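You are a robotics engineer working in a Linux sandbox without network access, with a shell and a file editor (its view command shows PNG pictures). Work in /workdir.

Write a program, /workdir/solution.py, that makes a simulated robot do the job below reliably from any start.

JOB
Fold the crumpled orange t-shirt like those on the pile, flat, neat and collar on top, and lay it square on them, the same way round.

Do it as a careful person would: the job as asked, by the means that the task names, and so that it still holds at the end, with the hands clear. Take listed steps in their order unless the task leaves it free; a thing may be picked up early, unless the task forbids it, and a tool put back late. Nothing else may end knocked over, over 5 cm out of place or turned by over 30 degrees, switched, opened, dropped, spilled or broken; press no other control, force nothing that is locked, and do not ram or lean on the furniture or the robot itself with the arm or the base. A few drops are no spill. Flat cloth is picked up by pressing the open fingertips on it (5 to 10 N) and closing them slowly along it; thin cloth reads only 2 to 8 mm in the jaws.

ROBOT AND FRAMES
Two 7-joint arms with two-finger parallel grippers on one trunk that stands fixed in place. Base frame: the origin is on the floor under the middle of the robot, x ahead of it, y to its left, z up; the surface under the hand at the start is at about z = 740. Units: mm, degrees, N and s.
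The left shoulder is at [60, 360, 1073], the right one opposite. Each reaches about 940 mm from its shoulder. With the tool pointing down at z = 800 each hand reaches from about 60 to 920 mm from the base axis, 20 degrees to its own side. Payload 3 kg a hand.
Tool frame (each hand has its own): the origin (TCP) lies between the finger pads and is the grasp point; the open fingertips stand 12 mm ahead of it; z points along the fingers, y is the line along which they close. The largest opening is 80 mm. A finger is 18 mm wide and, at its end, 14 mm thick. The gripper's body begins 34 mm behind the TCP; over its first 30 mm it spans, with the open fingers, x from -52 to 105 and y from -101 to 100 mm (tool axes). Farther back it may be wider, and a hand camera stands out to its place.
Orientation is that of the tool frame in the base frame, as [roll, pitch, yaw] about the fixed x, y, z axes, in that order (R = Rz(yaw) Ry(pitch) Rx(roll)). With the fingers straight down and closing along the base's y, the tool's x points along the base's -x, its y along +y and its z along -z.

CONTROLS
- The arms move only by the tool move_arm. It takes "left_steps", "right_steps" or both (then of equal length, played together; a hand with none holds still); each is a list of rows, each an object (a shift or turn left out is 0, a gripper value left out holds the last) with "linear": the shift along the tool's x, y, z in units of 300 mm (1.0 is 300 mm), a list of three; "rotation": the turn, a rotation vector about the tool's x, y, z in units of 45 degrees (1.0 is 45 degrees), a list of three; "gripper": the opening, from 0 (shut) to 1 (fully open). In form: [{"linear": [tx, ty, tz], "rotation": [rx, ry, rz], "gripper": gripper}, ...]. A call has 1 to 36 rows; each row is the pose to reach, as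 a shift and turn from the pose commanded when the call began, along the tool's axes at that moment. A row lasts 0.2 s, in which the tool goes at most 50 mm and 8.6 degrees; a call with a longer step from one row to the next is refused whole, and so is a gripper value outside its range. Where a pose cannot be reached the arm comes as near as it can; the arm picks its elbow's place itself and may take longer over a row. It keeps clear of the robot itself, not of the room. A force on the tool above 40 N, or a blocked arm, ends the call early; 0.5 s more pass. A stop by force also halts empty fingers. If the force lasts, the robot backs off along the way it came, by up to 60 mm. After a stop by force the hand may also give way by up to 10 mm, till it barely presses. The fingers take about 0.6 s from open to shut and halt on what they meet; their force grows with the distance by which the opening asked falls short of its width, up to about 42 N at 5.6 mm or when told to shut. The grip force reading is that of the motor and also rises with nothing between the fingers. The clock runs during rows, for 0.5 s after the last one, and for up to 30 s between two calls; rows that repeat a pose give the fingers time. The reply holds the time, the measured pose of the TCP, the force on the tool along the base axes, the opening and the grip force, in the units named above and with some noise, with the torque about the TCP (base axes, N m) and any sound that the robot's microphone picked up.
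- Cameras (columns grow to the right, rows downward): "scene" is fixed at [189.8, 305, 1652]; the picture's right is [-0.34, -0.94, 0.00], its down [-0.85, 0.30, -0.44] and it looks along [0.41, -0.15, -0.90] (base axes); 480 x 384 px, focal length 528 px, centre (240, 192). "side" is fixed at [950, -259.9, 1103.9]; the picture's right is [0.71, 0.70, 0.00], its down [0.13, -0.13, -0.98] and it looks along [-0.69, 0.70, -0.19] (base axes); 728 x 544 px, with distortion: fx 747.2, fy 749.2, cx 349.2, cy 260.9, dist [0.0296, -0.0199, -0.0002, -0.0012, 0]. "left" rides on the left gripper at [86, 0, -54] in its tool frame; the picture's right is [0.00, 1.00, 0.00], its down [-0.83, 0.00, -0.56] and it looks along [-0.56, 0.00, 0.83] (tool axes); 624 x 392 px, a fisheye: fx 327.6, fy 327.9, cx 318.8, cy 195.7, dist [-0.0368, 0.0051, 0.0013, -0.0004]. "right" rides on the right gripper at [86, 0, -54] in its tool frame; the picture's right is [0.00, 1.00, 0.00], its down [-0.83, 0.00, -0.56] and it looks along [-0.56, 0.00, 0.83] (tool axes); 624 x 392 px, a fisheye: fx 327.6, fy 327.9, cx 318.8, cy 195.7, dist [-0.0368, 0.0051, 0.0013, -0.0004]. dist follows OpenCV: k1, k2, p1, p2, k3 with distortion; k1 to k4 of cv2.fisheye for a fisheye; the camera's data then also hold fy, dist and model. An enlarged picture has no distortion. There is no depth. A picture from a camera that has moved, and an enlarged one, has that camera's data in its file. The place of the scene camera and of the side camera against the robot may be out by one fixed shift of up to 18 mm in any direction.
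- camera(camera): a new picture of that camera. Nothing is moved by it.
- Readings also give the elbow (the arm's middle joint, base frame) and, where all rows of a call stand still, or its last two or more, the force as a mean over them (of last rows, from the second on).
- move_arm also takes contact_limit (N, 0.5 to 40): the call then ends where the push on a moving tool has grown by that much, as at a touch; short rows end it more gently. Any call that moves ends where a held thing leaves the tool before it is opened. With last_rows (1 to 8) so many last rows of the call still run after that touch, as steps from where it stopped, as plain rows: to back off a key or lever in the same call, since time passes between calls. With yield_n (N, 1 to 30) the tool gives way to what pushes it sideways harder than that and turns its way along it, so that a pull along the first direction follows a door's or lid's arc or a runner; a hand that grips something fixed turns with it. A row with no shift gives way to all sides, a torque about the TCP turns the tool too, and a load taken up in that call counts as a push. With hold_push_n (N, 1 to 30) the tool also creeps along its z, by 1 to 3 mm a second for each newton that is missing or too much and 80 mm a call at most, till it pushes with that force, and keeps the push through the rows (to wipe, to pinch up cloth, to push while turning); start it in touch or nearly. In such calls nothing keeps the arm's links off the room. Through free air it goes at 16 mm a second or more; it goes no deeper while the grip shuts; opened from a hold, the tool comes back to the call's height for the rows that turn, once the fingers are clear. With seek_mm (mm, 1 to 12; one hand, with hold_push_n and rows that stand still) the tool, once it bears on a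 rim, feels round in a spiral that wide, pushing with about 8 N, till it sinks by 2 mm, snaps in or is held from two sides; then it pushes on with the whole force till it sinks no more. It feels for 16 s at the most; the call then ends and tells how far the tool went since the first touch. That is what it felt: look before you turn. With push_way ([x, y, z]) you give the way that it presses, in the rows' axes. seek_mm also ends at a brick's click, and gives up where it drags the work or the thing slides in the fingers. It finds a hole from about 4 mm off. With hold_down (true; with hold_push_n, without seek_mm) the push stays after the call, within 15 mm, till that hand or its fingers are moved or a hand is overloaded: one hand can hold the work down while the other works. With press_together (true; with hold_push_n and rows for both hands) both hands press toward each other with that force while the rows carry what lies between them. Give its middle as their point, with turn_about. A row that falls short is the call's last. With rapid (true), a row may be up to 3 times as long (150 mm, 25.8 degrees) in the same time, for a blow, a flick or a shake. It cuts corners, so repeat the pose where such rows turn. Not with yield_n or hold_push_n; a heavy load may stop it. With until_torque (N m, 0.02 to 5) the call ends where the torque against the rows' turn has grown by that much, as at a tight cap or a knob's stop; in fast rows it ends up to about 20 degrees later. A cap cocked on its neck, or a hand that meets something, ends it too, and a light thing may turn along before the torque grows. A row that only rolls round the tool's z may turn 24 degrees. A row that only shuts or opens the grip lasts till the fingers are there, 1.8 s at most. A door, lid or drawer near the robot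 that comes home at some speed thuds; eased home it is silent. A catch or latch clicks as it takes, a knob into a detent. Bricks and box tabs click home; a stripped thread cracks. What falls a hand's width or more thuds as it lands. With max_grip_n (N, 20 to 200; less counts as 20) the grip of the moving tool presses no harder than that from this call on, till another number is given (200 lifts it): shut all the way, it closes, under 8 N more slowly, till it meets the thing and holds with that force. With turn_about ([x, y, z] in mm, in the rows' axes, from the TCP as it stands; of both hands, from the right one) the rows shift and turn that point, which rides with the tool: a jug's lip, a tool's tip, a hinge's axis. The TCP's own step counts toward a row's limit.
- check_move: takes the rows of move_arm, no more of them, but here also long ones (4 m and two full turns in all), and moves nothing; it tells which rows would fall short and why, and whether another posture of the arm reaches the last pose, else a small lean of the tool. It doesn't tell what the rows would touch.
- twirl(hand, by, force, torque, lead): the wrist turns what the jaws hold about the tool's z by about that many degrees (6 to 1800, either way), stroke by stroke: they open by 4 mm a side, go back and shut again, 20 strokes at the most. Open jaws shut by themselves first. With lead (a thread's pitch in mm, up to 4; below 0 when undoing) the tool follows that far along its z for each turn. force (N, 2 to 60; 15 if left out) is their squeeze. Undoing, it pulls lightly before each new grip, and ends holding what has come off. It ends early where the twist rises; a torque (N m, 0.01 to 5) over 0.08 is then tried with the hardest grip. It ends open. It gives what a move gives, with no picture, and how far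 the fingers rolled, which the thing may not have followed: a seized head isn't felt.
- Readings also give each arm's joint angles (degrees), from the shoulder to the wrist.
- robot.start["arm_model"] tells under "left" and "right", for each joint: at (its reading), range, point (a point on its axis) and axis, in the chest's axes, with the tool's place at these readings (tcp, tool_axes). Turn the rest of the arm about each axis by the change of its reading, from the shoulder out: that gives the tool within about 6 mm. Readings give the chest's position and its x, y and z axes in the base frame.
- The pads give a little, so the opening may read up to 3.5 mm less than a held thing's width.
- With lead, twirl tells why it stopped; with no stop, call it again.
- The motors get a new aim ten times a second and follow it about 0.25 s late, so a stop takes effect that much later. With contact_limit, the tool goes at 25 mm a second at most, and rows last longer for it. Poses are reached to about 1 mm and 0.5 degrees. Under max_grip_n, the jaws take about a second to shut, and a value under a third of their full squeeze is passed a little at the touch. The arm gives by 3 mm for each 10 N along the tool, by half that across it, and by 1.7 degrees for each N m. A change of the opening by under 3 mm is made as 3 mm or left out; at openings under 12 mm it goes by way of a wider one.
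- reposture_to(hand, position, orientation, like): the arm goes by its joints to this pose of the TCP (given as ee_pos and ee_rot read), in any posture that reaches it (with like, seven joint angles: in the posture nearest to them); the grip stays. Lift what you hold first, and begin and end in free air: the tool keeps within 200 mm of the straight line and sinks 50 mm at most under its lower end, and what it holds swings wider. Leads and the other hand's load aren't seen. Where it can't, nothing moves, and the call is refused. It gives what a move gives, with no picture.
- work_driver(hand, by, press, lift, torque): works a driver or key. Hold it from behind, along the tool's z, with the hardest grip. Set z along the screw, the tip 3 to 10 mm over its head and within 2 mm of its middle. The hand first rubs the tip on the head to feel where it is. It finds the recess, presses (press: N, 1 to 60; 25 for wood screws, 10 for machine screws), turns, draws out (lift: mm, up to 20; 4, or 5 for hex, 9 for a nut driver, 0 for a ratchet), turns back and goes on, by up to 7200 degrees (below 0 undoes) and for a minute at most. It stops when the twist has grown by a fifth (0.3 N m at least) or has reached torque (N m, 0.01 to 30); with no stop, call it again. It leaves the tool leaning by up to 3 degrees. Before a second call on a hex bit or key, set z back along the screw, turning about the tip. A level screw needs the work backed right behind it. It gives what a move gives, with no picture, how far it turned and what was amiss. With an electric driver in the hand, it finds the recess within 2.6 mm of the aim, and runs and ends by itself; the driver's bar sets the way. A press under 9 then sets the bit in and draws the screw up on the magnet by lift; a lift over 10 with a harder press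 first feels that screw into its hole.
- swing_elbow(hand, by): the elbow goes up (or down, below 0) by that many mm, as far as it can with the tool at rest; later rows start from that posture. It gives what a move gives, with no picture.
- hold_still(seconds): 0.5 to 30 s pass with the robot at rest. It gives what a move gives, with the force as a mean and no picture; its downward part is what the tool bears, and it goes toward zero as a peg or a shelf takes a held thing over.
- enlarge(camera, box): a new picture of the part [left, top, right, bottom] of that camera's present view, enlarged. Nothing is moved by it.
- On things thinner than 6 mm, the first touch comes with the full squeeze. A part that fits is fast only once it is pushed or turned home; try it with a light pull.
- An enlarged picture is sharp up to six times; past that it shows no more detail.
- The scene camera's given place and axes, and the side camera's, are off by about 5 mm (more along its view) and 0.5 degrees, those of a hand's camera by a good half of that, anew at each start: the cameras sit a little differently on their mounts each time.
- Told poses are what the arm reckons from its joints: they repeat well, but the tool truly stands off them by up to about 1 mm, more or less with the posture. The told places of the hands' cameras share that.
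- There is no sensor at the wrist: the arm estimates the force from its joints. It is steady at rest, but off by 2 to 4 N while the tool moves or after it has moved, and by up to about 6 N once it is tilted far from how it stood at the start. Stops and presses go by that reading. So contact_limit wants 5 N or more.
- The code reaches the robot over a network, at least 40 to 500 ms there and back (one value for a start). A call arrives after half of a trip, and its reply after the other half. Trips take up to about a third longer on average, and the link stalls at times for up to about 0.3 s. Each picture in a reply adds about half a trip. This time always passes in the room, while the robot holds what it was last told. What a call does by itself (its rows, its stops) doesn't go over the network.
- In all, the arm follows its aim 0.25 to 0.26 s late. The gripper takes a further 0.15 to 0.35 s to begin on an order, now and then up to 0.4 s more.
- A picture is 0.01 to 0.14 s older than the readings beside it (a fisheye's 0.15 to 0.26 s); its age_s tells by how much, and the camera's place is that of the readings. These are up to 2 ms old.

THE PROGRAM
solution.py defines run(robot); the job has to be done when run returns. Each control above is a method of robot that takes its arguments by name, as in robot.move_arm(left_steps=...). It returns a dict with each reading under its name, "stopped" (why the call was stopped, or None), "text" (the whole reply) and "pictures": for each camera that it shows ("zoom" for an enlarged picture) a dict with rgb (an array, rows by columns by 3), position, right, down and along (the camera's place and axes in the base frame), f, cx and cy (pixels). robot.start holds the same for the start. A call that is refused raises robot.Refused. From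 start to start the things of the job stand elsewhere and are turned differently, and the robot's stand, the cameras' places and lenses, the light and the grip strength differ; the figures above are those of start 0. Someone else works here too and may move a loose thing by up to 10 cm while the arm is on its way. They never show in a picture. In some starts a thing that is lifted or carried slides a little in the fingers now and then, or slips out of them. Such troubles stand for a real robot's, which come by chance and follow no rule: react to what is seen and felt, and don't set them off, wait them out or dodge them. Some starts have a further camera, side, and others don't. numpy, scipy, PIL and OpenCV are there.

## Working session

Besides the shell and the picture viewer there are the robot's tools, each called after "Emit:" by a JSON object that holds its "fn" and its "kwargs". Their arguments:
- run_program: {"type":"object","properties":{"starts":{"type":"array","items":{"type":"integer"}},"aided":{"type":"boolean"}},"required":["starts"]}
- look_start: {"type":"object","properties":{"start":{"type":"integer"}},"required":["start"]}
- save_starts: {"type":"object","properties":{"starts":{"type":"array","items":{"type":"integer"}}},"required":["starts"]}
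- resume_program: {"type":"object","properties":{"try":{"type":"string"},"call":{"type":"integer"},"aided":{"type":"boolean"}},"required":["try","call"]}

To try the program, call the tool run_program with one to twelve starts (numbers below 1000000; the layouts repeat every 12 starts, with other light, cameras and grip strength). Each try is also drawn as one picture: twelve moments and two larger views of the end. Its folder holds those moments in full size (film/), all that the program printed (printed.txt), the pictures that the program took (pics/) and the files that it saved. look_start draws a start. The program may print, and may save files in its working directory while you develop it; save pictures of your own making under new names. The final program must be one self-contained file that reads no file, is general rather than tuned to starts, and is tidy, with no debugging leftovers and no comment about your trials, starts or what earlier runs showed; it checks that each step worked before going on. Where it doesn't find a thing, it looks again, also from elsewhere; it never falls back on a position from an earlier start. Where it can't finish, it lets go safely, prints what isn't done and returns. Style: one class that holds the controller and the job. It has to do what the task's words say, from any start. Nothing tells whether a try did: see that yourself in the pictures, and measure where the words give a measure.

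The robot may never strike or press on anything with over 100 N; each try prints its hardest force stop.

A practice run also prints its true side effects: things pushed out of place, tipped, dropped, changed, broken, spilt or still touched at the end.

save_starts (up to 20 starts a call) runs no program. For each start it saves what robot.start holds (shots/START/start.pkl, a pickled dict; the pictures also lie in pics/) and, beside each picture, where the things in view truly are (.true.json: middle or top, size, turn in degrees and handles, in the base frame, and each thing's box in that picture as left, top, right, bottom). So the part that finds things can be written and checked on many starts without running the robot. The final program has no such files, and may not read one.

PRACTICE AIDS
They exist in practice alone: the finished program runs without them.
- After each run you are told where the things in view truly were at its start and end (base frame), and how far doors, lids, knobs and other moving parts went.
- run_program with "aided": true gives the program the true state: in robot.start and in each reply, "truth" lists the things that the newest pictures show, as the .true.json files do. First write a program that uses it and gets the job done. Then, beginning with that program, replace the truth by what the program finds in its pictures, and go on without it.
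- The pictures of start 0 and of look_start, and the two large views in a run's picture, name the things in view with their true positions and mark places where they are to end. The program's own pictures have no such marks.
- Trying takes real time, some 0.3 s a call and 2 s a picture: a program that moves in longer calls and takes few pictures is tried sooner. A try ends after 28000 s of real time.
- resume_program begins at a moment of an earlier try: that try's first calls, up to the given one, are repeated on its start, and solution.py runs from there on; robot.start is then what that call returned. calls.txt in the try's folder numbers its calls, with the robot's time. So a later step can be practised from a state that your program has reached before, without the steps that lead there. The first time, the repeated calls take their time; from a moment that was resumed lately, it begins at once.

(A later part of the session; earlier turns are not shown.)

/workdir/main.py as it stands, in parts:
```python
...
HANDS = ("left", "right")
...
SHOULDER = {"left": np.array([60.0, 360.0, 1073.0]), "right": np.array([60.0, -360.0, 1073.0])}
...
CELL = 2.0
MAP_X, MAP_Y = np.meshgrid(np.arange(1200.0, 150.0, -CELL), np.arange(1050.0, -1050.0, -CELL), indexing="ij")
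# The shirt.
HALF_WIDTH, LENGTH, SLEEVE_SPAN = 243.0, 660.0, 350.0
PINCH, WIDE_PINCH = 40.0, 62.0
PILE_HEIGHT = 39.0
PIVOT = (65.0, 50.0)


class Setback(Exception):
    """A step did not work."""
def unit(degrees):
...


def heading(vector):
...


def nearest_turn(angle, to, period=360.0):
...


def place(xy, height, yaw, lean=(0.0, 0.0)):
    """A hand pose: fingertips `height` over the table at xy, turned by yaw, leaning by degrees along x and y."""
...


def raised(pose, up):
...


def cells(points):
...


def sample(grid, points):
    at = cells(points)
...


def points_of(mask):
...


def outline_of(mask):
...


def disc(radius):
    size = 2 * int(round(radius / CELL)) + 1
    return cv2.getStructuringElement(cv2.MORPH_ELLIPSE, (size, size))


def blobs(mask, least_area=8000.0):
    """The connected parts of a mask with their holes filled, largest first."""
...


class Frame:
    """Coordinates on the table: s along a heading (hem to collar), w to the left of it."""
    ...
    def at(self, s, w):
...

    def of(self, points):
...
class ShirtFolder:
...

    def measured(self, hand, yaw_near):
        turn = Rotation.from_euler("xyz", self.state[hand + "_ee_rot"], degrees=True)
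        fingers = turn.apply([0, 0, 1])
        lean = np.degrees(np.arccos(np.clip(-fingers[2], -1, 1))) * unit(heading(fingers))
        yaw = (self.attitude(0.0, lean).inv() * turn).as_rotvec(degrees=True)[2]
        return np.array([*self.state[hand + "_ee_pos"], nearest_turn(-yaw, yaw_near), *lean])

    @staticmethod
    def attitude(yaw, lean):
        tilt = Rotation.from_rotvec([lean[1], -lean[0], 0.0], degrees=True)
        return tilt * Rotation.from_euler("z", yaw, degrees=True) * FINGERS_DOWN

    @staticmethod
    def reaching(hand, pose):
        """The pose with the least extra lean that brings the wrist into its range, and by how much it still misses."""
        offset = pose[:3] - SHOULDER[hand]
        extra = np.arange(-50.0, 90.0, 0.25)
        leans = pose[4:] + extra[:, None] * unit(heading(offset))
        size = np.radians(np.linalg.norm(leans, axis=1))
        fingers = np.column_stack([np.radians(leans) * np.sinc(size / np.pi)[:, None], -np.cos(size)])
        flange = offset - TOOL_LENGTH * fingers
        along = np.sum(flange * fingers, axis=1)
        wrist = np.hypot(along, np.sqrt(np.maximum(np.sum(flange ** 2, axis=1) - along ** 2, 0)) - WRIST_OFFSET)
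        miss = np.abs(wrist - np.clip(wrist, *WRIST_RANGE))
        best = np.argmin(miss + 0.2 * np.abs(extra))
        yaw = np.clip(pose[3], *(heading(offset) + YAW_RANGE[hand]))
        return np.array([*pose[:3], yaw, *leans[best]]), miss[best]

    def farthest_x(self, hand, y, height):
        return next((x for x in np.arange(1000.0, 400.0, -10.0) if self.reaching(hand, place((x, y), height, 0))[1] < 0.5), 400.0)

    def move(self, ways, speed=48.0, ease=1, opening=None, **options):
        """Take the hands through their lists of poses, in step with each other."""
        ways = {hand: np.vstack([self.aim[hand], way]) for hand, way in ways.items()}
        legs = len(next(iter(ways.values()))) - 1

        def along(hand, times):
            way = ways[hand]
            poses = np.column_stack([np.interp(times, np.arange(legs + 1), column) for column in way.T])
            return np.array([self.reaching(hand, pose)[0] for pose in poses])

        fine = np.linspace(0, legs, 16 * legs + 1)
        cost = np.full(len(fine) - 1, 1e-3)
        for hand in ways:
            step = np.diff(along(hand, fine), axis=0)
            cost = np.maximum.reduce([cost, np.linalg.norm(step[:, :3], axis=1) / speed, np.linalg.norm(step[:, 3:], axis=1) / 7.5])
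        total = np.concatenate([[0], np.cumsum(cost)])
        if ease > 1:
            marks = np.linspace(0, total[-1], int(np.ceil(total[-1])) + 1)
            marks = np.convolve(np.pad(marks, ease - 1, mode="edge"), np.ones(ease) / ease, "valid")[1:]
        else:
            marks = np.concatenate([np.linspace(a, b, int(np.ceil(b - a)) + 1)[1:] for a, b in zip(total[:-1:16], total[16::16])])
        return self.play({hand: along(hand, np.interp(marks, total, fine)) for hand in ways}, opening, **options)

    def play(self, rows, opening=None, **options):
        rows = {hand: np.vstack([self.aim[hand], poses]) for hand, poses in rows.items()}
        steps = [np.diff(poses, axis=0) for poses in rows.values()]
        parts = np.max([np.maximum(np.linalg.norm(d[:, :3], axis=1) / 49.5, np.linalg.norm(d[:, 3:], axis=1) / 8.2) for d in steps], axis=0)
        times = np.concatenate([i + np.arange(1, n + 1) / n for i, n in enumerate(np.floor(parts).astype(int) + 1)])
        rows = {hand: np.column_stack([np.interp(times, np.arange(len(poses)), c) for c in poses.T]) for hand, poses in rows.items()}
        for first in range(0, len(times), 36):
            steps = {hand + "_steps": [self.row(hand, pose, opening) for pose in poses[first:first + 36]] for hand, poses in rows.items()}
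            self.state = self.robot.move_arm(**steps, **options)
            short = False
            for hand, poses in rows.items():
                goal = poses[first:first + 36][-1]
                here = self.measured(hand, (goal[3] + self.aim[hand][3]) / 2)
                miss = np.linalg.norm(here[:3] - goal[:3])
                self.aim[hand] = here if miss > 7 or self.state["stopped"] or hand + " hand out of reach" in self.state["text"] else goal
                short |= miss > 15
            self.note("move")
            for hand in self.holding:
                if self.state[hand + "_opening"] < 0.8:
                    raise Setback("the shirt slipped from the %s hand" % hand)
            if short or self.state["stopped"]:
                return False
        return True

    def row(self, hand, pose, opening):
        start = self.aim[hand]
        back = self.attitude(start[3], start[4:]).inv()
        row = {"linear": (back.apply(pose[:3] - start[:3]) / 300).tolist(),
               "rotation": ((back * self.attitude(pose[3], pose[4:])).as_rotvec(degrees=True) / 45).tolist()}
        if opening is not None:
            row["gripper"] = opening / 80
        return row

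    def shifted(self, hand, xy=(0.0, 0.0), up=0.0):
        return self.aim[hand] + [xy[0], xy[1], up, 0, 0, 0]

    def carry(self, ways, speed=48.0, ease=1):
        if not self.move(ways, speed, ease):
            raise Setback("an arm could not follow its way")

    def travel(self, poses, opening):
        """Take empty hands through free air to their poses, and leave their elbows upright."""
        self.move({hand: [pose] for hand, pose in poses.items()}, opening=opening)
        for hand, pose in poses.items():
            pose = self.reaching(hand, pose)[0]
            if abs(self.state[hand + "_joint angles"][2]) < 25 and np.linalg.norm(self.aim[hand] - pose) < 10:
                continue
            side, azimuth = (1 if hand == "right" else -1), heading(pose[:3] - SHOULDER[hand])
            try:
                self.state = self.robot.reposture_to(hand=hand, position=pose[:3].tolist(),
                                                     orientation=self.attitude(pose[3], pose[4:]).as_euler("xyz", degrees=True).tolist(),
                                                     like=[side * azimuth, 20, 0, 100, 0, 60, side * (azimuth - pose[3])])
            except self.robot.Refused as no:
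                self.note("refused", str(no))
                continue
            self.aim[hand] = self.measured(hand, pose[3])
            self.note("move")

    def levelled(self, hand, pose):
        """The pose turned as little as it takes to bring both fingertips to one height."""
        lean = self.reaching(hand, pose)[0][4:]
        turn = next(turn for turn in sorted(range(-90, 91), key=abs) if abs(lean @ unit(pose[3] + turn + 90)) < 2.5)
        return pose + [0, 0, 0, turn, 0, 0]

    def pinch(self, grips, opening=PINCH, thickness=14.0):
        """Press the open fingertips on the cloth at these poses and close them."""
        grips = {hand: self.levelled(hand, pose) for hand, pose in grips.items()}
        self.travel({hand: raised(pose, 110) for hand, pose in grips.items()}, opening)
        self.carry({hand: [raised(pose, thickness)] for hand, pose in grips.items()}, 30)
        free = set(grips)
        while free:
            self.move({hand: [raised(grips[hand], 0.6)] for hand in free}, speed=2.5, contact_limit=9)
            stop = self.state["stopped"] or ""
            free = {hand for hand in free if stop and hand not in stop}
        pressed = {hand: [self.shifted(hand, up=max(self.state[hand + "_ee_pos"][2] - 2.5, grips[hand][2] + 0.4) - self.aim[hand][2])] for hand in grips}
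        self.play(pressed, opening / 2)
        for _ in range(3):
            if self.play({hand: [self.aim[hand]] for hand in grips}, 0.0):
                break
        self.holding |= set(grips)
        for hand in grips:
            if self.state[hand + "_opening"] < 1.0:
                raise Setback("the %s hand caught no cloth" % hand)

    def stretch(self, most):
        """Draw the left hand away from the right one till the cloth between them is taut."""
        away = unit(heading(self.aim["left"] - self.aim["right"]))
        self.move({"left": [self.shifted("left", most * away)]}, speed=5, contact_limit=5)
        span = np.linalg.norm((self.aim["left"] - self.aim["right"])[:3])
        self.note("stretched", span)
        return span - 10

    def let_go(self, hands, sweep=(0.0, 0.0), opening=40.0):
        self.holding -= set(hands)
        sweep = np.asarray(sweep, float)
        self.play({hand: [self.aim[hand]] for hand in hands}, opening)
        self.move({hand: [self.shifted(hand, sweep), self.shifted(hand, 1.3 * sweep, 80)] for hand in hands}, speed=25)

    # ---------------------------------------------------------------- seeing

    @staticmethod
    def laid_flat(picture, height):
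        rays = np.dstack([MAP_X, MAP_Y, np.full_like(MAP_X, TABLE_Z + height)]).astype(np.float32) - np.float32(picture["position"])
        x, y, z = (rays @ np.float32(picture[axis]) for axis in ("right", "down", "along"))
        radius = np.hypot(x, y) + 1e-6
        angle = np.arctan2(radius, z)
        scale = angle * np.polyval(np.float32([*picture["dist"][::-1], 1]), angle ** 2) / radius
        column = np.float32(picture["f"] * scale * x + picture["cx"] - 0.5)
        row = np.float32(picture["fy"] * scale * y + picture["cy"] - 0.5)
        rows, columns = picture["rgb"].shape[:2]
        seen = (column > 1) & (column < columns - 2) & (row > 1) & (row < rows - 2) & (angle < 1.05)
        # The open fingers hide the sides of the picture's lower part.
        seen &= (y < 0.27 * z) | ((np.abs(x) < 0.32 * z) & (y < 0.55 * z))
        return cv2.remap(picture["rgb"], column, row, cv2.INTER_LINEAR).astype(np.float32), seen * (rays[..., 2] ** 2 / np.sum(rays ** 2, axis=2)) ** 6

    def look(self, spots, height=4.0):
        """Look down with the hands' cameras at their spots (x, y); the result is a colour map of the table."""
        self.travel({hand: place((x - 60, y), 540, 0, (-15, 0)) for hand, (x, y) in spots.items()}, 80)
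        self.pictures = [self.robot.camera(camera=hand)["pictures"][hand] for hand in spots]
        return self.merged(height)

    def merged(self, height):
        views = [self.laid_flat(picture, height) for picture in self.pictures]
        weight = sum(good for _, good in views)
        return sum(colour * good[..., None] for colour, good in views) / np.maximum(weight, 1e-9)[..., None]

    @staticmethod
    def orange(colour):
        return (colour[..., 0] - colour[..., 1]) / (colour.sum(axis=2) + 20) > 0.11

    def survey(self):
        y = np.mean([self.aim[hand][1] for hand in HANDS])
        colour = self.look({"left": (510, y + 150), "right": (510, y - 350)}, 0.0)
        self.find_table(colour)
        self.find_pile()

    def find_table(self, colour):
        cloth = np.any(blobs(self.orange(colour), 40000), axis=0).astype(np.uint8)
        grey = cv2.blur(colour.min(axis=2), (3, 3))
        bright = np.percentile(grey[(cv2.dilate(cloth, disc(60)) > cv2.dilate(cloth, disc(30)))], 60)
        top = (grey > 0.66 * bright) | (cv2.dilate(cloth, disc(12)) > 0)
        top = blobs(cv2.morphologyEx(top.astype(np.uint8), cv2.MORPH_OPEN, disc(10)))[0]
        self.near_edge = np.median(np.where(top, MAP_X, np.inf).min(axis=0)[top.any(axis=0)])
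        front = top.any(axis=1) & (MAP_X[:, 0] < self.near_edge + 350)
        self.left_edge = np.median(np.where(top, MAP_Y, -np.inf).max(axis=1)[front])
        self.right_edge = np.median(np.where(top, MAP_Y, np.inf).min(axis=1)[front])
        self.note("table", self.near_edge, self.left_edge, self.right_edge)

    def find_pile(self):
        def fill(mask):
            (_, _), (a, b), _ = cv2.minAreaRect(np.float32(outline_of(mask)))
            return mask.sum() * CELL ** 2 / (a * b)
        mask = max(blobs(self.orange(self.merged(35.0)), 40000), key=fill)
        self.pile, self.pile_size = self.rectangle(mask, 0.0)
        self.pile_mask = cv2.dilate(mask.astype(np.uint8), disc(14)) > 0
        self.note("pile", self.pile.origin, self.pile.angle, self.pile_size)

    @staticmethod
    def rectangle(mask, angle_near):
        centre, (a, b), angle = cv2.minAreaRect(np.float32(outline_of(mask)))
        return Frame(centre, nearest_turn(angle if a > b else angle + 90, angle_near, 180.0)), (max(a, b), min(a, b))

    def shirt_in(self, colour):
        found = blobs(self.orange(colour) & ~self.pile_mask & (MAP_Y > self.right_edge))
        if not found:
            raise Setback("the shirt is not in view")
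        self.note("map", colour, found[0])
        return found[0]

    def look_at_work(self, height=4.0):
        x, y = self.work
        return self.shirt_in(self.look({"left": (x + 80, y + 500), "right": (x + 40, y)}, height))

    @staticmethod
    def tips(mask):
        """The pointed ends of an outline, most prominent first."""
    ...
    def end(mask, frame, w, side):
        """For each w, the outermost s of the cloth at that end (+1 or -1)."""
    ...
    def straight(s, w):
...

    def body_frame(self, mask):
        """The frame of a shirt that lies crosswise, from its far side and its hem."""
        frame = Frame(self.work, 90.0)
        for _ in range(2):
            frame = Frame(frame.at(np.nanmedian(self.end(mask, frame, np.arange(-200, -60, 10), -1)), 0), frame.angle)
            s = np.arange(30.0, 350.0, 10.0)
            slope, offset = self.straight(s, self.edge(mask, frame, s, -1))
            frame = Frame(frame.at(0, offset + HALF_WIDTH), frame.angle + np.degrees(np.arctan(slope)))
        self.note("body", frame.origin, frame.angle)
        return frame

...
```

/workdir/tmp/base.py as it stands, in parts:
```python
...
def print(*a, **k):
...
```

View /workdir/tmp/c.png

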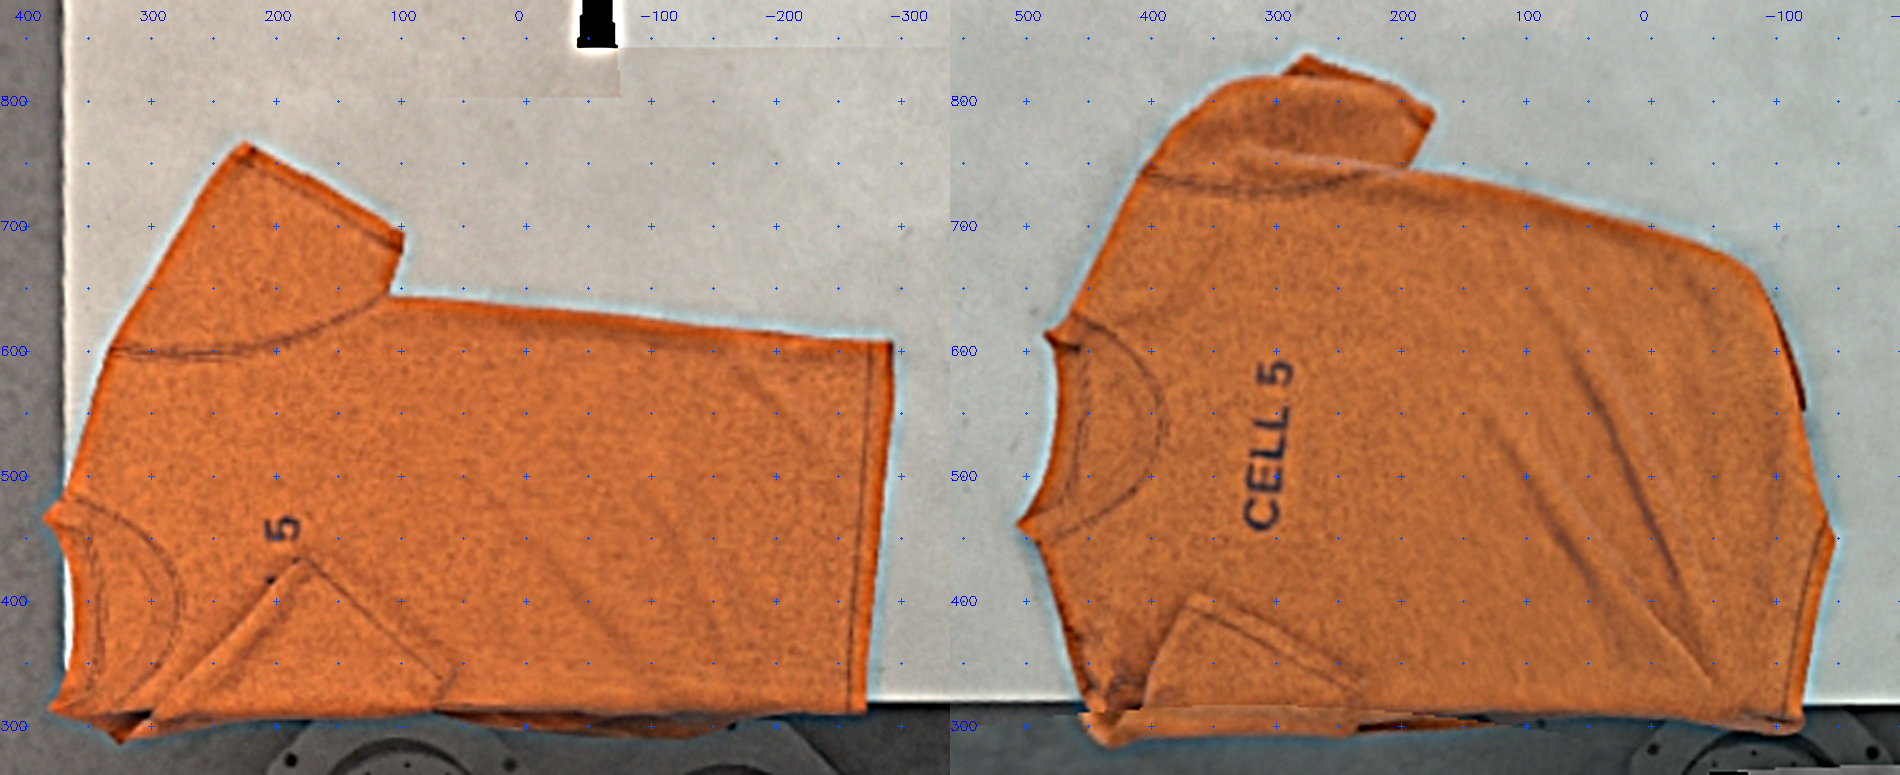

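```bash
cd /workdir && cp main.py tmp/main_v2.py
python - <<'E'
import re
s=open('main.py').read()
head=s[:s.index("    def body_frame(self, mask):")]
head=head.replace('''HALF_WIDTH, LENGTH, SLEEVE_SPAN = 243.0, 660.0, 350.0
PINCH, WIDE_PINCH = 40.0, 62.0
PILE_HEIGHT = 39.0
PIVOT = (65.0, 50.0)
''','''HALF_WIDTH, LENGTH, SLEEVE = 240.0, 670.0, 125.0
COLLAR = [(-34, 140), (-17, 92), (0, 76), (-12, 55), (-20, 20), (-20, -20), (-12, -55), (0, -76), (-17, -92), (-34, -140)]
FLANK = [(-34, -140), (-60, -212), (-172, -368), (-292, -292), (-278, -243), (-400, -243)]
PINCH, WIDE_PINCH = 38.0, 62.0
PILE_HEIGHT = 39.0
''')
head=head.replace('''                self.aim[hand] = here if miss > 7 or self.state["stopped"] or hand + " hand out of reach" in self.state["text"] else goal
''','''                astray = miss > 7 or np.linalg.norm(here[3:] - goal[3:]) > 3 or "hand out of reach" in self.state["text"]
                self.aim[hand] = here if astray or self.state["stopped"] else goal
''')
a=head.index("    def pinch(self"); b=head.index("    def let_go(self")
head=head[:a]+'''    def press(self, poses, opening, thickness, force):
        """Set the open fingertips on the cloth that lies at these poses, with about that force."""
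        poses = {hand: self.levelled(hand, pose) for hand, pose in poses.items()}
        self.travel({hand: raised(pose, 110) for hand, pose in poses.items()}, opening)
        self.carry({hand: [raised(pose, thickness)] for hand, pose in poses.items()}, 30)
        free = set(poses)
        while free:
            self.move({hand: [raised(poses[hand], 0.4)] for hand in free}, speed=2.5, contact_limit=8)
            stop = self.state["stopped"] or ""
            free = {hand for hand in free if stop and hand not in stop}
        depth = {hand: self.state[hand + "_ee_pos"][2] - 0.3 * force for hand in poses}
        self.play({hand: [self.shifted(hand, up=depth[hand] - self.aim[hand][2])] for hand in poses})

    def pinch(self, grips, opening=PINCH, thickness=12.0, force=9.0):
        self.press(grips, opening, thickness, force)
        self.play({hand: [self.aim[hand]] for hand in grips}, opening / 2)
        for _ in range(3):
            if self.play({hand: [self.aim[hand]] for hand in grips}, 0.0):
                break
        self.holding |= set(grips)
        for hand in grips:
            if self.state[hand + "_opening"] < 1.0:
                raise Setback("the %s hand caught no cloth" % hand)

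'''+head[b:]
head=head.replace('''def disc(radius):''','''def dotted(corners, step):
    corners = np.asarray(corners, float)
    way = np.concatenate([[0], np.cumsum(np.linalg.norm(np.diff(corners, axis=0), axis=1))])
    return np.column_stack([np.interp(np.arange(0, way[-1], step), way, column) for column in corners.T])


def disc(radius):''')
tail='''    @staticmethod
    def innermost(mask, margin, direction):
        """The point farthest in that direction that has cloth all around it."""
        inner = points_of(cv2.erode(mask.astype(np.uint8), disc(margin)) > 0)
        return inner[np.argmax(inner @ unit(direction))]

    def chest_frame(self, mask):
        """The frame at the collar of a shirt that lies crosswise, and how well collar and far flank fit its outline."""
        depth = sum(cv2.distanceTransform(side.astype(np.uint8), cv2.DIST_L2, 5) for side in (mask, ~mask)) * CELL - CELL / 2
        nearness = 1 / (1 + (depth / 6) ** 2)
        parts = dotted(COLLAR, 6), dotted(FLANK, 14)
        cloth = points_of(mask)
        top = cloth[:, 1].max()
        origins = np.stack(np.meshgrid(np.arange(cloth[:, 0].min(), cloth[:, 0].max(), 4), np.arange(top - 50, top + 30, 2)), -1).reshape(-1, 2)
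        best = (0.0,)
        for angle in np.arange(66.0, 115.0, 1.5):
            fits = [sample(nearness, origins[:, None] + Frame((0, 0), angle).at(*part.T)).mean(axis=1) for part in parts]
            i = np.argmax(fits[0] + fits[1])
            if fits[0][i] + fits[1][i] > best[0]:
                best = fits[0][i] + fits[1][i], Frame(origins[i], angle), fits[0][i], fits[1][i]
        self.note("chest", best[1].origin, best[1].angle, 100 * best[2], 100 * best[3])
        return best[1:]

    def hem_frame(self, mask):
        """The frame at the far corner of the hem, and how much of that corner is missing."""
        outline = outline_of(mask)
        frame = Frame(outline[np.argmax(outline @ unit(-50))], 90.0)
        for _ in range(2):
            s, w = np.arange(30.0, 300.0, 10.0), np.arange(40.0, 220.0, 10.0)
            side, hem = self.straight(s, self.edge(mask, frame, s, -1)), self.straight(w, self.end(mask, frame, w, -1))
            frame = Frame(frame.at(np.polyval(hem, side[1]), side[1]), frame.angle + np.degrees(np.arctan(side[0])))
        missing = np.linalg.norm(outline - frame.origin, axis=1).min()
        self.note("hem", frame.origin, frame.angle, missing, np.degrees(hem[0]))
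        return frame, missing

    def packet_frame(self, mask):
        """The frame, length and width of the folded shirt, from the middle of its right end."""
        frame, size = self.rectangle(mask, 90.0)
        for _ in range(2):
            s = np.arange(40 - size[0] / 2, size[0] / 2 - 80, 10.0)
            near, far = (self.straight(s, self.edge(mask, frame, s, side)) for side in (1, -1))
            frame = Frame(frame.at(0, (near[1] + far[1]) / 2), frame.angle + np.degrees((near[0] + far[0]) / 2))
        w = np.arange(-100.0, 101.0, 10.0)
        first, last = np.nanmedian(self.end(mask, frame, w, -1)), np.nanmax(self.end(mask, frame, w, 1))
        self.note("packet", frame.at(first, 0), frame.angle, last - first, near[1] - far[1], np.degrees(near[0] - far[0]))
        return Frame(frame.at(first, 0), frame.angle), last - first, near[1] - far[1]

    # ---------------------------------------------------------------- the job

    def choose_workplace(self):
        """Where the middle of the hem is to lie: beside the pile, on the table and in reach of both hands."""
        pile_side = self.pile.origin[1] + self.pile_size[1] / 2
        y = np.clip(-170.0, pile_side + 45, self.left_edge - LENGTH - 10)
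        x_most = min(60 + np.sqrt(775 ** 2 - (y + 25 + 360) ** 2) - 215, 60 + np.sqrt(790 ** 2 - (y + 42 - 360) ** 2) - 100)
        self.work = np.array([max(self.near_edge + 150, min(x_most, 530.0)), y])
        self.note("work", self.work)

    def shake_out(self, mask):
        """Lift the shirt by its two most pointed ends and draw it out on the table; the right hand keeps its hold."""
        right, left = sorted(self.tips(mask)[:2], key=lambda tip: tip[1])
        yaw = {"left": -90, "right": 90}
        grips = {}
        for hand, tip in (("left", left), ("right", right)):
            inward = self.inward(mask, tip)
            grips[hand] = place(tip + 32 * unit(inward), 0, nearest_turn(inward, yaw[hand], 180.0))
        self.pinch(grips, 46, 30, 6)
        y = np.clip(200.0, self.work[1] + 290, self.left_edge - 260)
        far = self.farthest_x("right", y - 225, 700) - 20

        def way(*stations):
            return {hand: [place((x, y + side * 215), height, yaw[hand]) for x, height in stations] for hand, side in (("left", 1), ("right", -1))}
        lift = way((far - 160, 600), (far - 60, 700), (far, 690))
        self.carry({hand: [self.shifted(hand, up=100), *lift[hand]] for hand in HANDS}, ease=6)
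        self.note("snap")
        self.carry(way((far - 30, 635), (far - 230, 530), (340, 310)), ease=3)
        self.let_go(["left"])
        self.carry({"right": [self.shifted("right", (-20, -70), -50)]})
        return Frame((750 - LENGTH, y), 0.0)

    def turn_crosswise(self, frame):
        """Take the shoulder on the held side as well, and lay the shirt along the table's edge."""
        mask = self.shirt_in(self.look({"left": frame.at(LENGTH - 120, -20)}))
        spot = self.innermost(mask & (np.hypot(MAP_X - SHOULDER["left"][0], MAP_Y - SHOULDER["left"][1]) < 845), 30, frame.angle - 42)
        self.note("shoulder", spot)
        self.pinch({"left": place(spot, 0, frame.angle)}, 50)
        self.turn_over(545.0, {"left": 440.0, "right": 380.0}, {"left": 90, "right": 90})

    def turn_over(self, span, drops, yaw):
        """Lift the shirt by its side till it hangs by `drops` from the hands, and draw it out toward the robot."""
        touch = self.work[0] + HALF_WIDTH + 15
        ys = {"right": self.work[1] + 25, "left": self.work[1] + 25 + span}
        # The hem's corner has to land before the rest of the lower edge, or it is turned under.
        landing = {"left": [(80, SLEEVE + 60), (140, SLEEVE + 35), (100, SLEEVE - 5), (5, 24), (-45, -8)],
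                   "right": [(60, SLEEVE + 30), (70, 100), (50, 60), (5, -3), (-45, -30)]}
        ways = {}
        for hand, drop in drops.items():
            home = touch - drop - 5
            low = np.interp(np.hypot(home - SHOULDER[hand][0], ys[hand] - SHOULDER[hand][1]), [200, 290], [70, 16])
            stations = [(touch + x, drop + height) for x, height in landing[hand]]
            stations += [(touch - 0.31 * drop, 0.81 * drop), (touch - 0.71 * drop, 0.47 * drop), (touch - 0.95 * drop, 0.17 * drop),
                         (home, low + 8), (max(home, 2 * self.near_edge - home), low)]
            ways[hand] = [place((min(x, self.farthest_x(hand, ys[hand], height) - 5), ys[hand]), height, yaw[hand]) for x, height in stations]
        self.carry({hand: [self.shifted(hand, up=60), raised((self.aim[hand] + way[0]) / 2, 130), *way[:2]] for hand, way in ways.items()}, 40, ease=6)
        self.note("snap")
        self.carry({hand: way[2:] for hand, way in ways.items()}, 32, ease=2)
        self.note("snap")
        self.let_go(HANDS, (-25, 0))

    def fold_near_side(self, mask):
        """Pinch the far crease's ends on the shirt's front; turned over, it lies face down with that side folded."""
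        chest, _, _ = self.chest_frame(mask)
        hem, _ = self.hem_frame(mask)
        fingers = np.array([-1, 0, 1]) * (PINCH / 2 + 10)
        flap = HALF_WIDTH - 145
        spots = {"left": chest.at(np.nanmin(self.end(mask, chest, fingers - 145, 1)) - 14, -145),
                 "right": hem.at(np.nanmax(self.end(mask, hem, fingers + flap, -1)) + 22, flap)}
        line = spots["left"] - spots["right"]
        self.note("spots", spots["left"], spots["right"], np.linalg.norm(line))
        self.pinch({hand: place(spots[hand], 0, heading(line) + turn) for hand, turn in (("left", -180), ("right", 0))}, PINCH + 6)
        self.turn_over(1.015 * np.linalg.norm(line), {"left": 378.0, "right": 368.0}, {"left": -90, "right": 90})

    def fold_over(self, crease, way, lengths, height, sweep):
        """Carry the held edge over the crease points, along the unit vector `way`, and let go."""
        ways = {}
        for hand, length in lengths.items():
            yaw = self.aim[hand][3]
            ways[hand] = [place(crease[hand][:2] + way * length * along, height + length * up, yaw, crease[hand][4:])
                          for along, up in ((-0.75, 0.45), (-0.4, 0.72), (0, 0.82), (0.45, 0.68), (0.8, 0.35), (1, 0))]
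        self.carry(ways, 28, ease=2)
        self.note("snap")
        self.let_go(HANDS, sweep * way)

    def fold_far_side(self, mask):
        chest, _, _ = self.chest_frame(mask)
        hem, _ = self.hem_frame(mask)
        s = np.arange(-620.0, -60.0, 10.0)
        edge = self.edge(mask, chest, s, 1)
        slope, offset = self.straight(s, edge)
        self.note("near fold", edge[::5])
        crease = Frame(chest.at(0, offset - 280), chest.angle + np.degrees(np.arctan(slope)))
        spots = {"left": self.innermost(mask & (MAP_Y > chest.origin[1] - 330), PINCH / 2 + 12, crease.angle - 100), "right": hem.at(24, PINCH / 2 + 10)}
        self.note("spots", *crease.of(spots["left"]), *crease.of(spots["right"]))
        self.pinch({hand: place(spots[hand], 0, crease.angle + turn) for hand, turn in (("left", -180), ("right", 0))})
        self.fold_over({hand: place(crease.at(crease.of(spot)[0], 0), 0, 0) for hand, spot in spots.items()}, crease.axes[1],
                       {hand: -crease.of(spot)[1] - PINCH / 2 - 4 for hand, spot in spots.items()}, 16, 45)

    @staticmethod
    def abreast(frame, hand, s, w, height):
        """The pose of a hand at the packet's end; the near hand leans away from the far one."""
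        if hand == "left":
            return place(frame.at(s, -w), height, frame.angle - 270)
        return place(frame.at(s, w), height, frame.angle - 90, -15 * frame.axes[1])

    def fold_in_half(self, mask):
        frame, length, width = self.packet_frame(mask)
        w = width / 2 - 35
        hem = {hand: np.nanmax(self.end(mask, frame, side * w + np.array([-8, 0, 8]), -1)) for hand, side in (("left", -1), ("right", 1))}
        self.pinch({hand: self.abreast(frame, hand, hem[hand] + 12 + WIDE_PINCH / 2, w, 0) for hand in HANDS}, WIDE_PINCH, 22)
        crease = length - 358
        lengths = {hand: crease - hem[hand] - 12 - WIDE_PINCH - 10 for hand in HANDS}
        draw = next(draw for draw in range(40, 500, 5)
                    if np.linalg.norm(frame.at(crease + lengths["right"] + 70 - draw, w) - SHOULDER["right"][:2]) < 835)
        self.note("draw", draw)
        self.carry({hand: [self.shifted(hand, up=30), self.abreast(frame, hand, hem[hand] + 12 + WIDE_PINCH + 10 - draw, w, 30 if draw < 60 else 55)] for hand in HANDS}, 25, ease=2)
        self.fold_over({hand: self.abreast(frame, hand, crease - draw, w, 0) for hand in HANDS}, frame.axes[0], lengths, 28, 60)

    def lay_on_pile(self, mask):
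        frame, length, width = self.packet_frame(mask)
        w = width / 2 - 30
        aside = next(aside for aside in range(0, 400, 5) if np.linalg.norm(self.pile.at(185, w + aside) - SHOULDER["left"][:2]) < 925)
        self.note("aside", aside)
        self.pinch({hand: self.abreast(frame, hand, np.nanmedian(self.end(mask, frame, [side * w], -1)) + 12, w, 0)
                    for hand, side in (("left", -1), ("right", 1))}, WIDE_PINCH, 38)
        hang = length - 25
        goal = Frame(self.pile.at(0, aside), self.pile.angle + 180)
        turning = [Frame(frame.at(110, 0), angle) for angle in np.linspace(frame.angle, goal.angle, 6)]
        self.carry({hand: [self.abreast(frame, hand, 40, w, 70), self.abreast(frame, hand, 110, w, 250),
                           *[self.abreast(turned, hand, 0, w, hang + 45) for turned in turning],
                           self.abreast(goal, hand, -100, w, PILE_HEIGHT + hang + 40), self.abreast(goal, hand, -185, w, PILE_HEIGHT + hang + 35)]
                    for hand in HANDS}, 35, ease=4)
        self.note("snap")
        home = 178 - 25
        stations = (-175, hang), (home - 0.66 * hang, 0.79 * hang), (home - 0.27 * hang, 0.45 * hang), (home - 20, 60), (home - 3, 25)
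        self.carry({hand: [self.abreast(goal, hand, s, w, PILE_HEIGHT + height) for s, height in stations] for hand in HANDS}, 30, ease=2)
        self.note("snap")
        self.let_go(HANDS, 30 * goal.axes[0])
        self.travel({"left": place((450, 300), 400, 0)}, 80)
        self.look_at_pile()
        if aside:
            self.press({"right": place(self.pile.at(0, aside - width / 2 + 28), PILE_HEIGHT - 6, 90)}, 70, 40, 5)
            self.carry({"right": [self.shifted("right", -aside * self.pile.axes[1])]}, 12, ease=2)
            self.note("snap")
            self.carry({"right": [self.shifted("right", up=60)]}, 20)
            self.look_at_pile()

    def look_at_pile(self):
        colour = self.look({"right": self.pile.origin + [30, 0]}, 50.0)
        self.note("map", colour, blobs(self.orange(colour))[0])

    def run(self):
        try:
            self.survey()
            self.choose_workplace()
            self.turn_crosswise(self.shake_out(self.shirt_in(self.merged(6.0))))
            self.fold_near_side(self.look_at_work())
            self.fold_far_side(self.look_at_work())
            self.fold_in_half(self.look_at_work(8.0))
            self.lay_on_pile(self.look_at_work(12.0))
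        except Setback as trouble:
            print("Not done:", trouble)


def run(robot):
    ShirtFolder(robot).run()
'''
open('main.py','w').write(head+tail)
E
cat > tmp/t3.py <<'E'
import sys,cv2,numpy as np,time
sys.path.insert(0,'.')
from main import *
class D(ShirtFolder):
    def __init__(s): pass
    def note(s,*a): print("  ",*[np.round(x,1) if not isinstance(x,str) else x for x in a])
d=D(); ims=[]
for f in sys.argv[2:]:
    a=cv2.imread(f,-1); m=a[...,3]==255; im=a[...,:3].copy(); print(f); t=time.time()
    fr,_,_=d.chest_frame(m); h,_=d.hem_frame(m)
    cv2.polylines(im,[cells(fr.at(*np.array(COLLAR+FLANK,float).T))],False,(255,0,0),1)
    cv2.polylines(im,[cells(h.at(np.array([200,0,0]),np.array([0,0,200])))],False,(0,120,0),1)
    r,c=np.nonzero(m); c0=int(np.clip((c.min()+c.max())//2-225,0,im.shape[1]-480)); ims.append(im[110:490,c0:c0+480])
print(time.time()-t)
cols=int(sys.argv[1])
while len(ims)%cols: ims.append(ims[0]*0)
cv2.imwrite('tmp/c.png',np.vstack([np.hstack(ims[i:i+cols]) for i in range(0,len(ims),cols)]))
E
python tmp/t3.py 4 runs/013_start{0,1,7,11}/map03.png runs/006_start2/map0[34].png runs/013_start{7,11}/map04.png
```

```text
runs/013_start0/map03.png
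   chest [452. 774.] 88.5 95.0 77.9
   hem [619.9 133.5] 79.5 31.4 -13.4
runs/013_start1/map03.png
   chest [540. 468.] 82.5 90.8 73.4
   hem [ 653.9 -199.5] 75.4 48.3 -5.5
runs/013_start7/map03.png
   chest [384. 510.] 96.0 62.9 52.6
   hem [ 669.5 -116.4] 86.2 9.8 -7.2
runs/013_start11/map03.png
   chest [392. 382.] 93.0 80.5 75.3
   hem [ 604.  -297.2] 83.8 5.2 -0.6
runs/006_start2/map03.png
   chest [522. 436.] 88.5 54.9 77.2
   hem [ 680.2 -232. ] 74.8 24.3 -9.9
runs/006_start2/map04.png
   chest [626. 414.] 82.5 62.1 40.0
   hem [ 802.2 -257.1] 86.0 2.5 -0.4
runs/013_start7/map04.png
   chest [580. 474.] 79.5 90.5 78.7
   hem [ 728.4 -210.8] 85.9 3.7 1.1
runs/013_start11/map04.png
   chest [474. 370.] 82.5 86.4 58.9
   hem [ 667.1 -311.9] 86.8 3.6 5.7
1.1003916263580322
```

View /workdir/tmp/c.png

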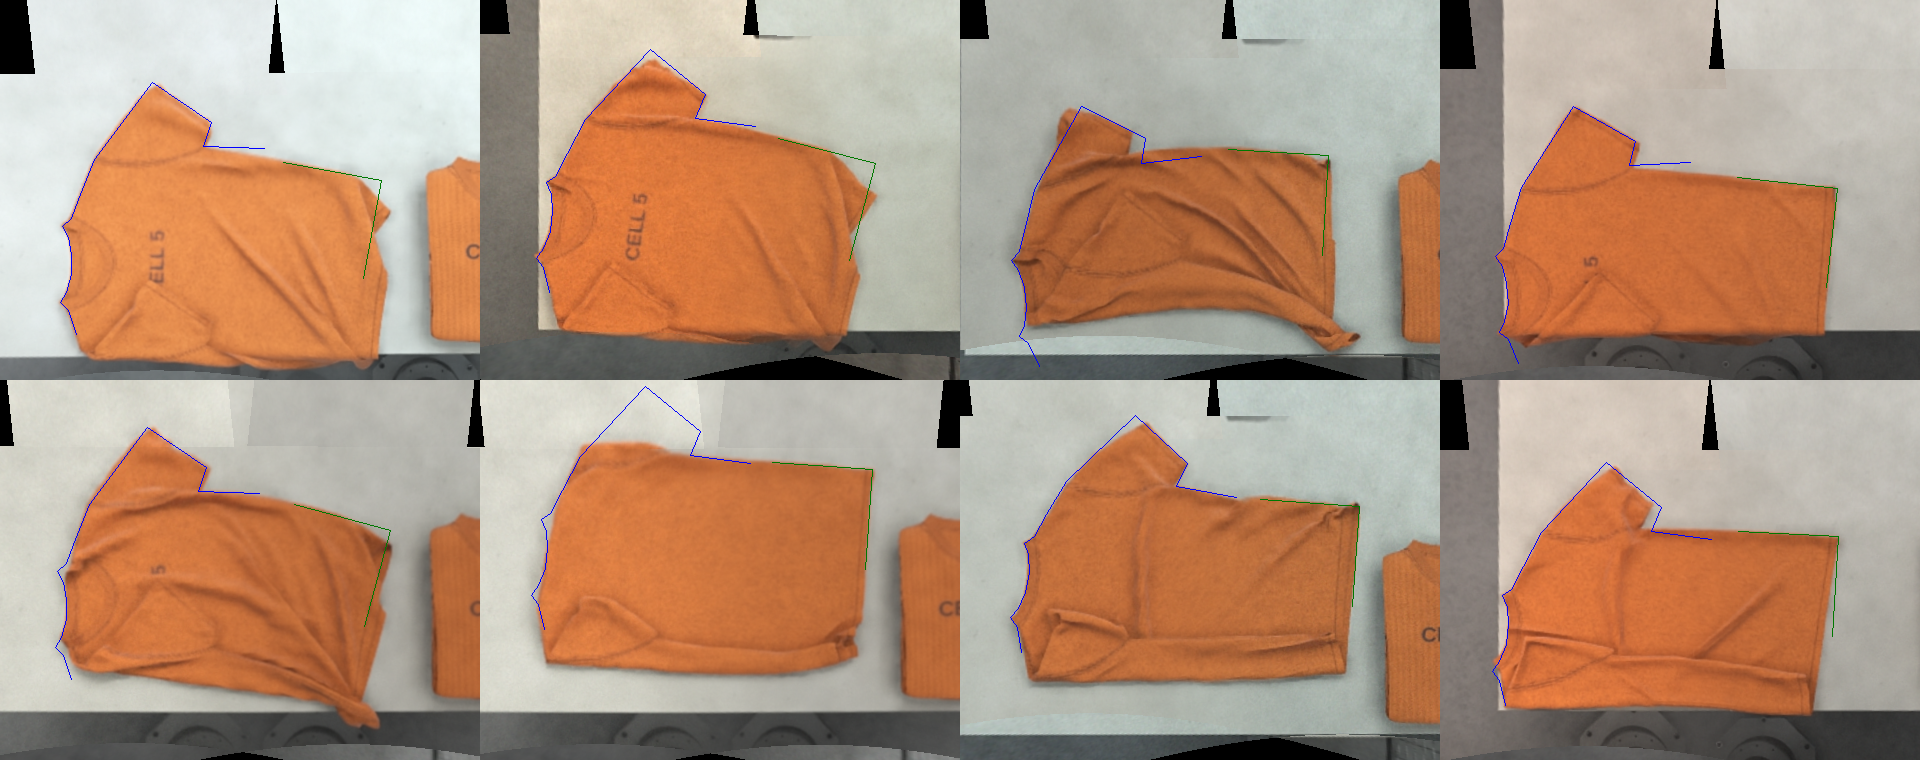

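```bash
cd /workdir && cat main.py tmp/dev.py > solution.py && python -c "import solution"
```

```text
(no output)
```

Emit:
{"fn": "run_program", "kwargs": {"starts": [0,1,2,3,4,6,8,9,11]}}

```text
start 0: the program ran to its end; ended at 131 s after 53 calls; force stops 1, the hardest at 40 N; side effects: shirt is still touched; picture: runs/014_start0/film.png
truly, at the start (base frame, mm): orange t-shirt middle [465.0, 389.0, 768.0], its own corners (two of the hem, then the upper outer ends) [[378.0, 175.0, 745.0], [296.0, 610.0, 742.0], [575.0, 418.0, 745.0], [549.0, 347.0, 741.0]], the middle of its top edge [528.0, 412.0, 779.0], 27% lying open; folded orange t-shirt middle [480.0, -94.0, 769.0], turned -89.0 degrees; folded orange t-shirt middle [486.0, -102.0, 749.0], turned -91.0 degrees
truly, at the end (base frame, mm): orange t-shirt middle [539.0, 446.0, 749.0], its own corners (two of the hem, then the upper outer ends) [[692.0, 115.0, 741.0], [452.0, 102.0, 744.0], [529.0, 627.0, 752.0], [703.0, 614.0, 741.0]], the middle of its top edge [473.0, 713.0, 742.0], 68% lying open; folded orange t-shirt middle [480.0, -94.0, 769.0], turned -89.0 degrees; folded orange t-shirt middle [486.0, -102.0, 749.0], turned -91.0 degrees
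Not done: an arm could not follow its way

start 1: the program ran to its end; ended at 250 s after 107 calls; force stops 0; side effects: none; picture: runs/014_start1/film.png
truly, at the start (base frame, mm): orange t-shirt middle [540.0, -131.0, 768.0], its own corners (two of the hem, then the upper outer ends) [[470.0, -351.0, 745.0], [355.0, 77.0, 742.0], [649.0, -94.0, 745.0], [627.0, -167.0, 741.0]], the middle of its top edge [602.0, -103.0, 779.0], 27% lying open; folded orange t-shirt middle [530.0, -544.0, 769.0], turned -89.0 degrees; folded orange t-shirt middle [536.0, -552.0, 749.0], turned -91.0 degrees
truly, at the end (base frame, mm): orange t-shirt middle [488.0, -421.0, 780.0], its own corners (two of the hem, then the upper outer ends) [[515.0, -268.0, 741.0], [589.0, -511.0, 781.0], [598.0, -434.0, 780.0], [530.0, -380.0, 751.0]], the middle of its top edge [683.0, -418.0, 781.0], 30% lying open

start 2: the program ran to its end; ended at 270 s after 109 calls; force stops 0; side effects: none; picture: runs/014_start2/film.png
truly, at the start (base frame, mm): orange t-shirt middle [577.0, 43.0, 768.0], its own corners (two of the hem, then the upper outer ends) [[457.0, -154.0, 745.0], [447.0, 289.0, 742.0], [691.0, 54.0, 745.0], [653.0, -12.0, 741.0]], the middle of its top edge [643.0, 56.0, 779.0], 27% lying open; folded orange t-shirt middle [530.0, -444.0, 769.0], turned -89.0 degrees; folded orange t-shirt middle [536.0, -452.0, 749.0], turned -91.0 degrees
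truly, at the end (base frame, mm): orange t-shirt middle [506.0, -413.0, 789.0], its own corners (two of the hem, then the upper outer ends) [[564.0, -303.0, 743.0], [577.0, -488.0, 781.0], [623.0, -443.0, 780.0], [566.0, -382.0, 792.0]], the middle of its top edge [720.0, -400.0, 776.0], 33% lying open

start 3: the program ran to its end; ended at 238 s after 108 calls; force stops 0; side effects: none; picture: runs/014_start3/film.png
truly, at the start (base frame, mm): orange t-shirt middle [669.0, 113.0, 768.0], its own corners (two of the hem, then the upper outer ends) [[592.0, -105.0, 745.0], [490.0, 326.0, 742.0], [778.0, 147.0, 745.0], [755.0, 75.0, 741.0]], the middle of its top edge [730.0, 139.0, 779.0], 27% lying open; folded orange t-shirt middle [630.0, -344.0, 769.0], turned -89.0 degrees; folded orange t-shirt middle [636.0, -352.0, 749.0], turned -91.0 degrees
truly, at the end (base frame, mm): orange t-shirt middle [608.0, -287.0, 786.0], its own corners (two of the hem, then the upper outer ends) [[644.0, -166.0, 745.0], [639.0, -379.0, 781.0], [763.0, -311.0, 780.0], [693.0, -259.0, 780.0]], the middle of its top edge [833.0, -246.0, 744.0], 33% lying open

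start 4: the program ran to its end; ended at 249 s after 107 calls; force stops 0; side effects: none; picture: runs/014_start4/film.png
truly, at the start (base frame, mm): orange t-shirt middle [631.0, 66.0, 768.0], its own corners (two of the hem, then the upper outer ends) [[534.0, -143.0, 745.0], [473.0, 295.0, 742.0], [742.0, 90.0, 745.0], [713.0, 20.0, 741.0]], the middle of its top edge [694.0, 87.0, 779.0], 27% lying open; folded orange t-shirt middle [630.0, -394.0, 769.0], turned -89.0 degrees; folded orange t-shirt middle [636.0, -402.0, 749.0], turned -91.0 degrees
truly, at the end (base frame, mm): orange t-shirt middle [601.0, -280.0, 778.0], its own corners (two of the hem, then the upper outer ends) [[631.0, -148.0, 742.0], [661.0, -389.0, 780.0], [745.0, -301.0, 781.0], [663.0, -199.0, 741.0]], the middle of its top edge [803.0, -265.0, 744.0], 33% lying open

start 6: the program ran to its end; ended at 247 s after 109 calls; force stops 0; side effects: none; picture: runs/014_start6/film.png
truly, at the start (base frame, mm): orange t-shirt middle [645.0, -80.0, 768.0], its own corners (two of the hem, then the upper outer ends) [[530.0, -280.0, 745.0], [509.0, 162.0, 742.0], [759.0, -66.0, 745.0], [723.0, -133.0, 741.0]], the middle of its top edge [711.0, -66.0, 779.0], 26% lying open; folded orange t-shirt middle [630.0, -494.0, 769.0], turned -89.0 degrees; folded orange t-shirt middle [636.0, -502.0, 749.0], turned -91.0 degrees
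truly, at the end (base frame, mm): orange t-shirt middle [587.0, -274.0, 764.0], its own corners (two of the hem, then the upper outer ends) [[658.0, -168.0, 745.0], [686.0, -357.0, 785.0], [699.0, -280.0, 741.0], [646.0, -234.0, 745.0]], the middle of its top edge [790.0, -257.0, 743.0], 29% lying open

start 8: the program ran to its end; ended at 246 s after 99 calls; force stops 0; side effects: none; picture: runs/014_start8/film.png
truly, at the start (base frame, mm): orange t-shirt middle [671.0, 204.0, 768.0], its own corners (two of the hem, then the upper outer ends) [[588.0, -11.0, 745.0], [500.0, 423.0, 742.0], [782.0, 234.0, 745.0], [756.0, 163.0, 741.0]], the middle of its top edge [734.0, 228.0, 779.0], 26% lying open; folded orange t-shirt middle [630.0, -244.0, 769.0], turned -89.0 degrees; folded orange t-shirt middle [636.0, -252.0, 749.0], turned -91.0 degrees
truly, at the end (base frame, mm): orange t-shirt middle [604.0, -235.0, 795.0], its own corners (two of the hem, then the upper outer ends) [[615.0, -91.0, 774.0], [659.0, -329.0, 781.0], [742.0, -245.0, 786.0], [650.0, -148.0, 797.0]], the middle of its top edge [782.0, -226.0, 781.0], 31% lying open

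start 9: the program ran to its end; ended at 230 s after 95 calls; force stops 0; side effects: none; picture: runs/014_start9/film.png
truly, at the start (base frame, mm): orange t-shirt middle [533.0, 46.0, 768.0], its own corners (two of the hem, then the upper outer ends) [[505.0, -183.0, 745.0], [314.0, 216.0, 742.0], [633.0, 102.0, 745.0], [626.0, 27.0, 741.0]], the middle of its top edge [588.0, 85.0, 779.0], 27% lying open; folded orange t-shirt middle [480.0, -394.0, 769.0], turned -89.0 degrees; folded orange t-shirt middle [486.0, -402.0, 749.0], turned -91.0 degrees
truly, at the end (base frame, mm): orange t-shirt middle [469.0, -394.0, 795.0], its own corners (two of the hem, then the upper outer ends) [[495.0, -252.0, 770.0], [542.0, -523.0, 784.0], [568.0, -425.0, 789.0], [568.0, -334.0, 780.0]], the middle of its top edge [627.0, -399.0, 781.0], 33% lying open

start 11: the program ran to its end; ended at 239 s after 106 calls; force stops 0; side effects: none; picture: runs/014_start11/film.png
truly, at the start (base frame, mm): orange t-shirt middle [540.0, -172.0, 768.0], its own corners (two of the hem, then the upper outer ends) [[439.0, -379.0, 745.0], [388.0, 61.0, 742.0], [653.0, -150.0, 745.0], [621.0, -219.0, 741.0]], the middle of its top edge [605.0, -153.0, 779.0], 26% lying open; folded orange t-shirt middle [530.0, -644.0, 769.0], turned -89.0 degrees; folded orange t-shirt middle [536.0, -652.0, 749.0], turned -91.0 degrees
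truly, at the end (base frame, mm): orange t-shirt middle [487.0, -384.0, 762.0], its own corners (two of the hem, then the upper outer ends) [[479.0, -256.0, 742.0], [537.0, -419.0, 742.0], [601.0, -425.0, 741.0], [556.0, -348.0, 741.0]], the middle of its top edge [717.0, -394.0, 742.0], 33% lying open
```

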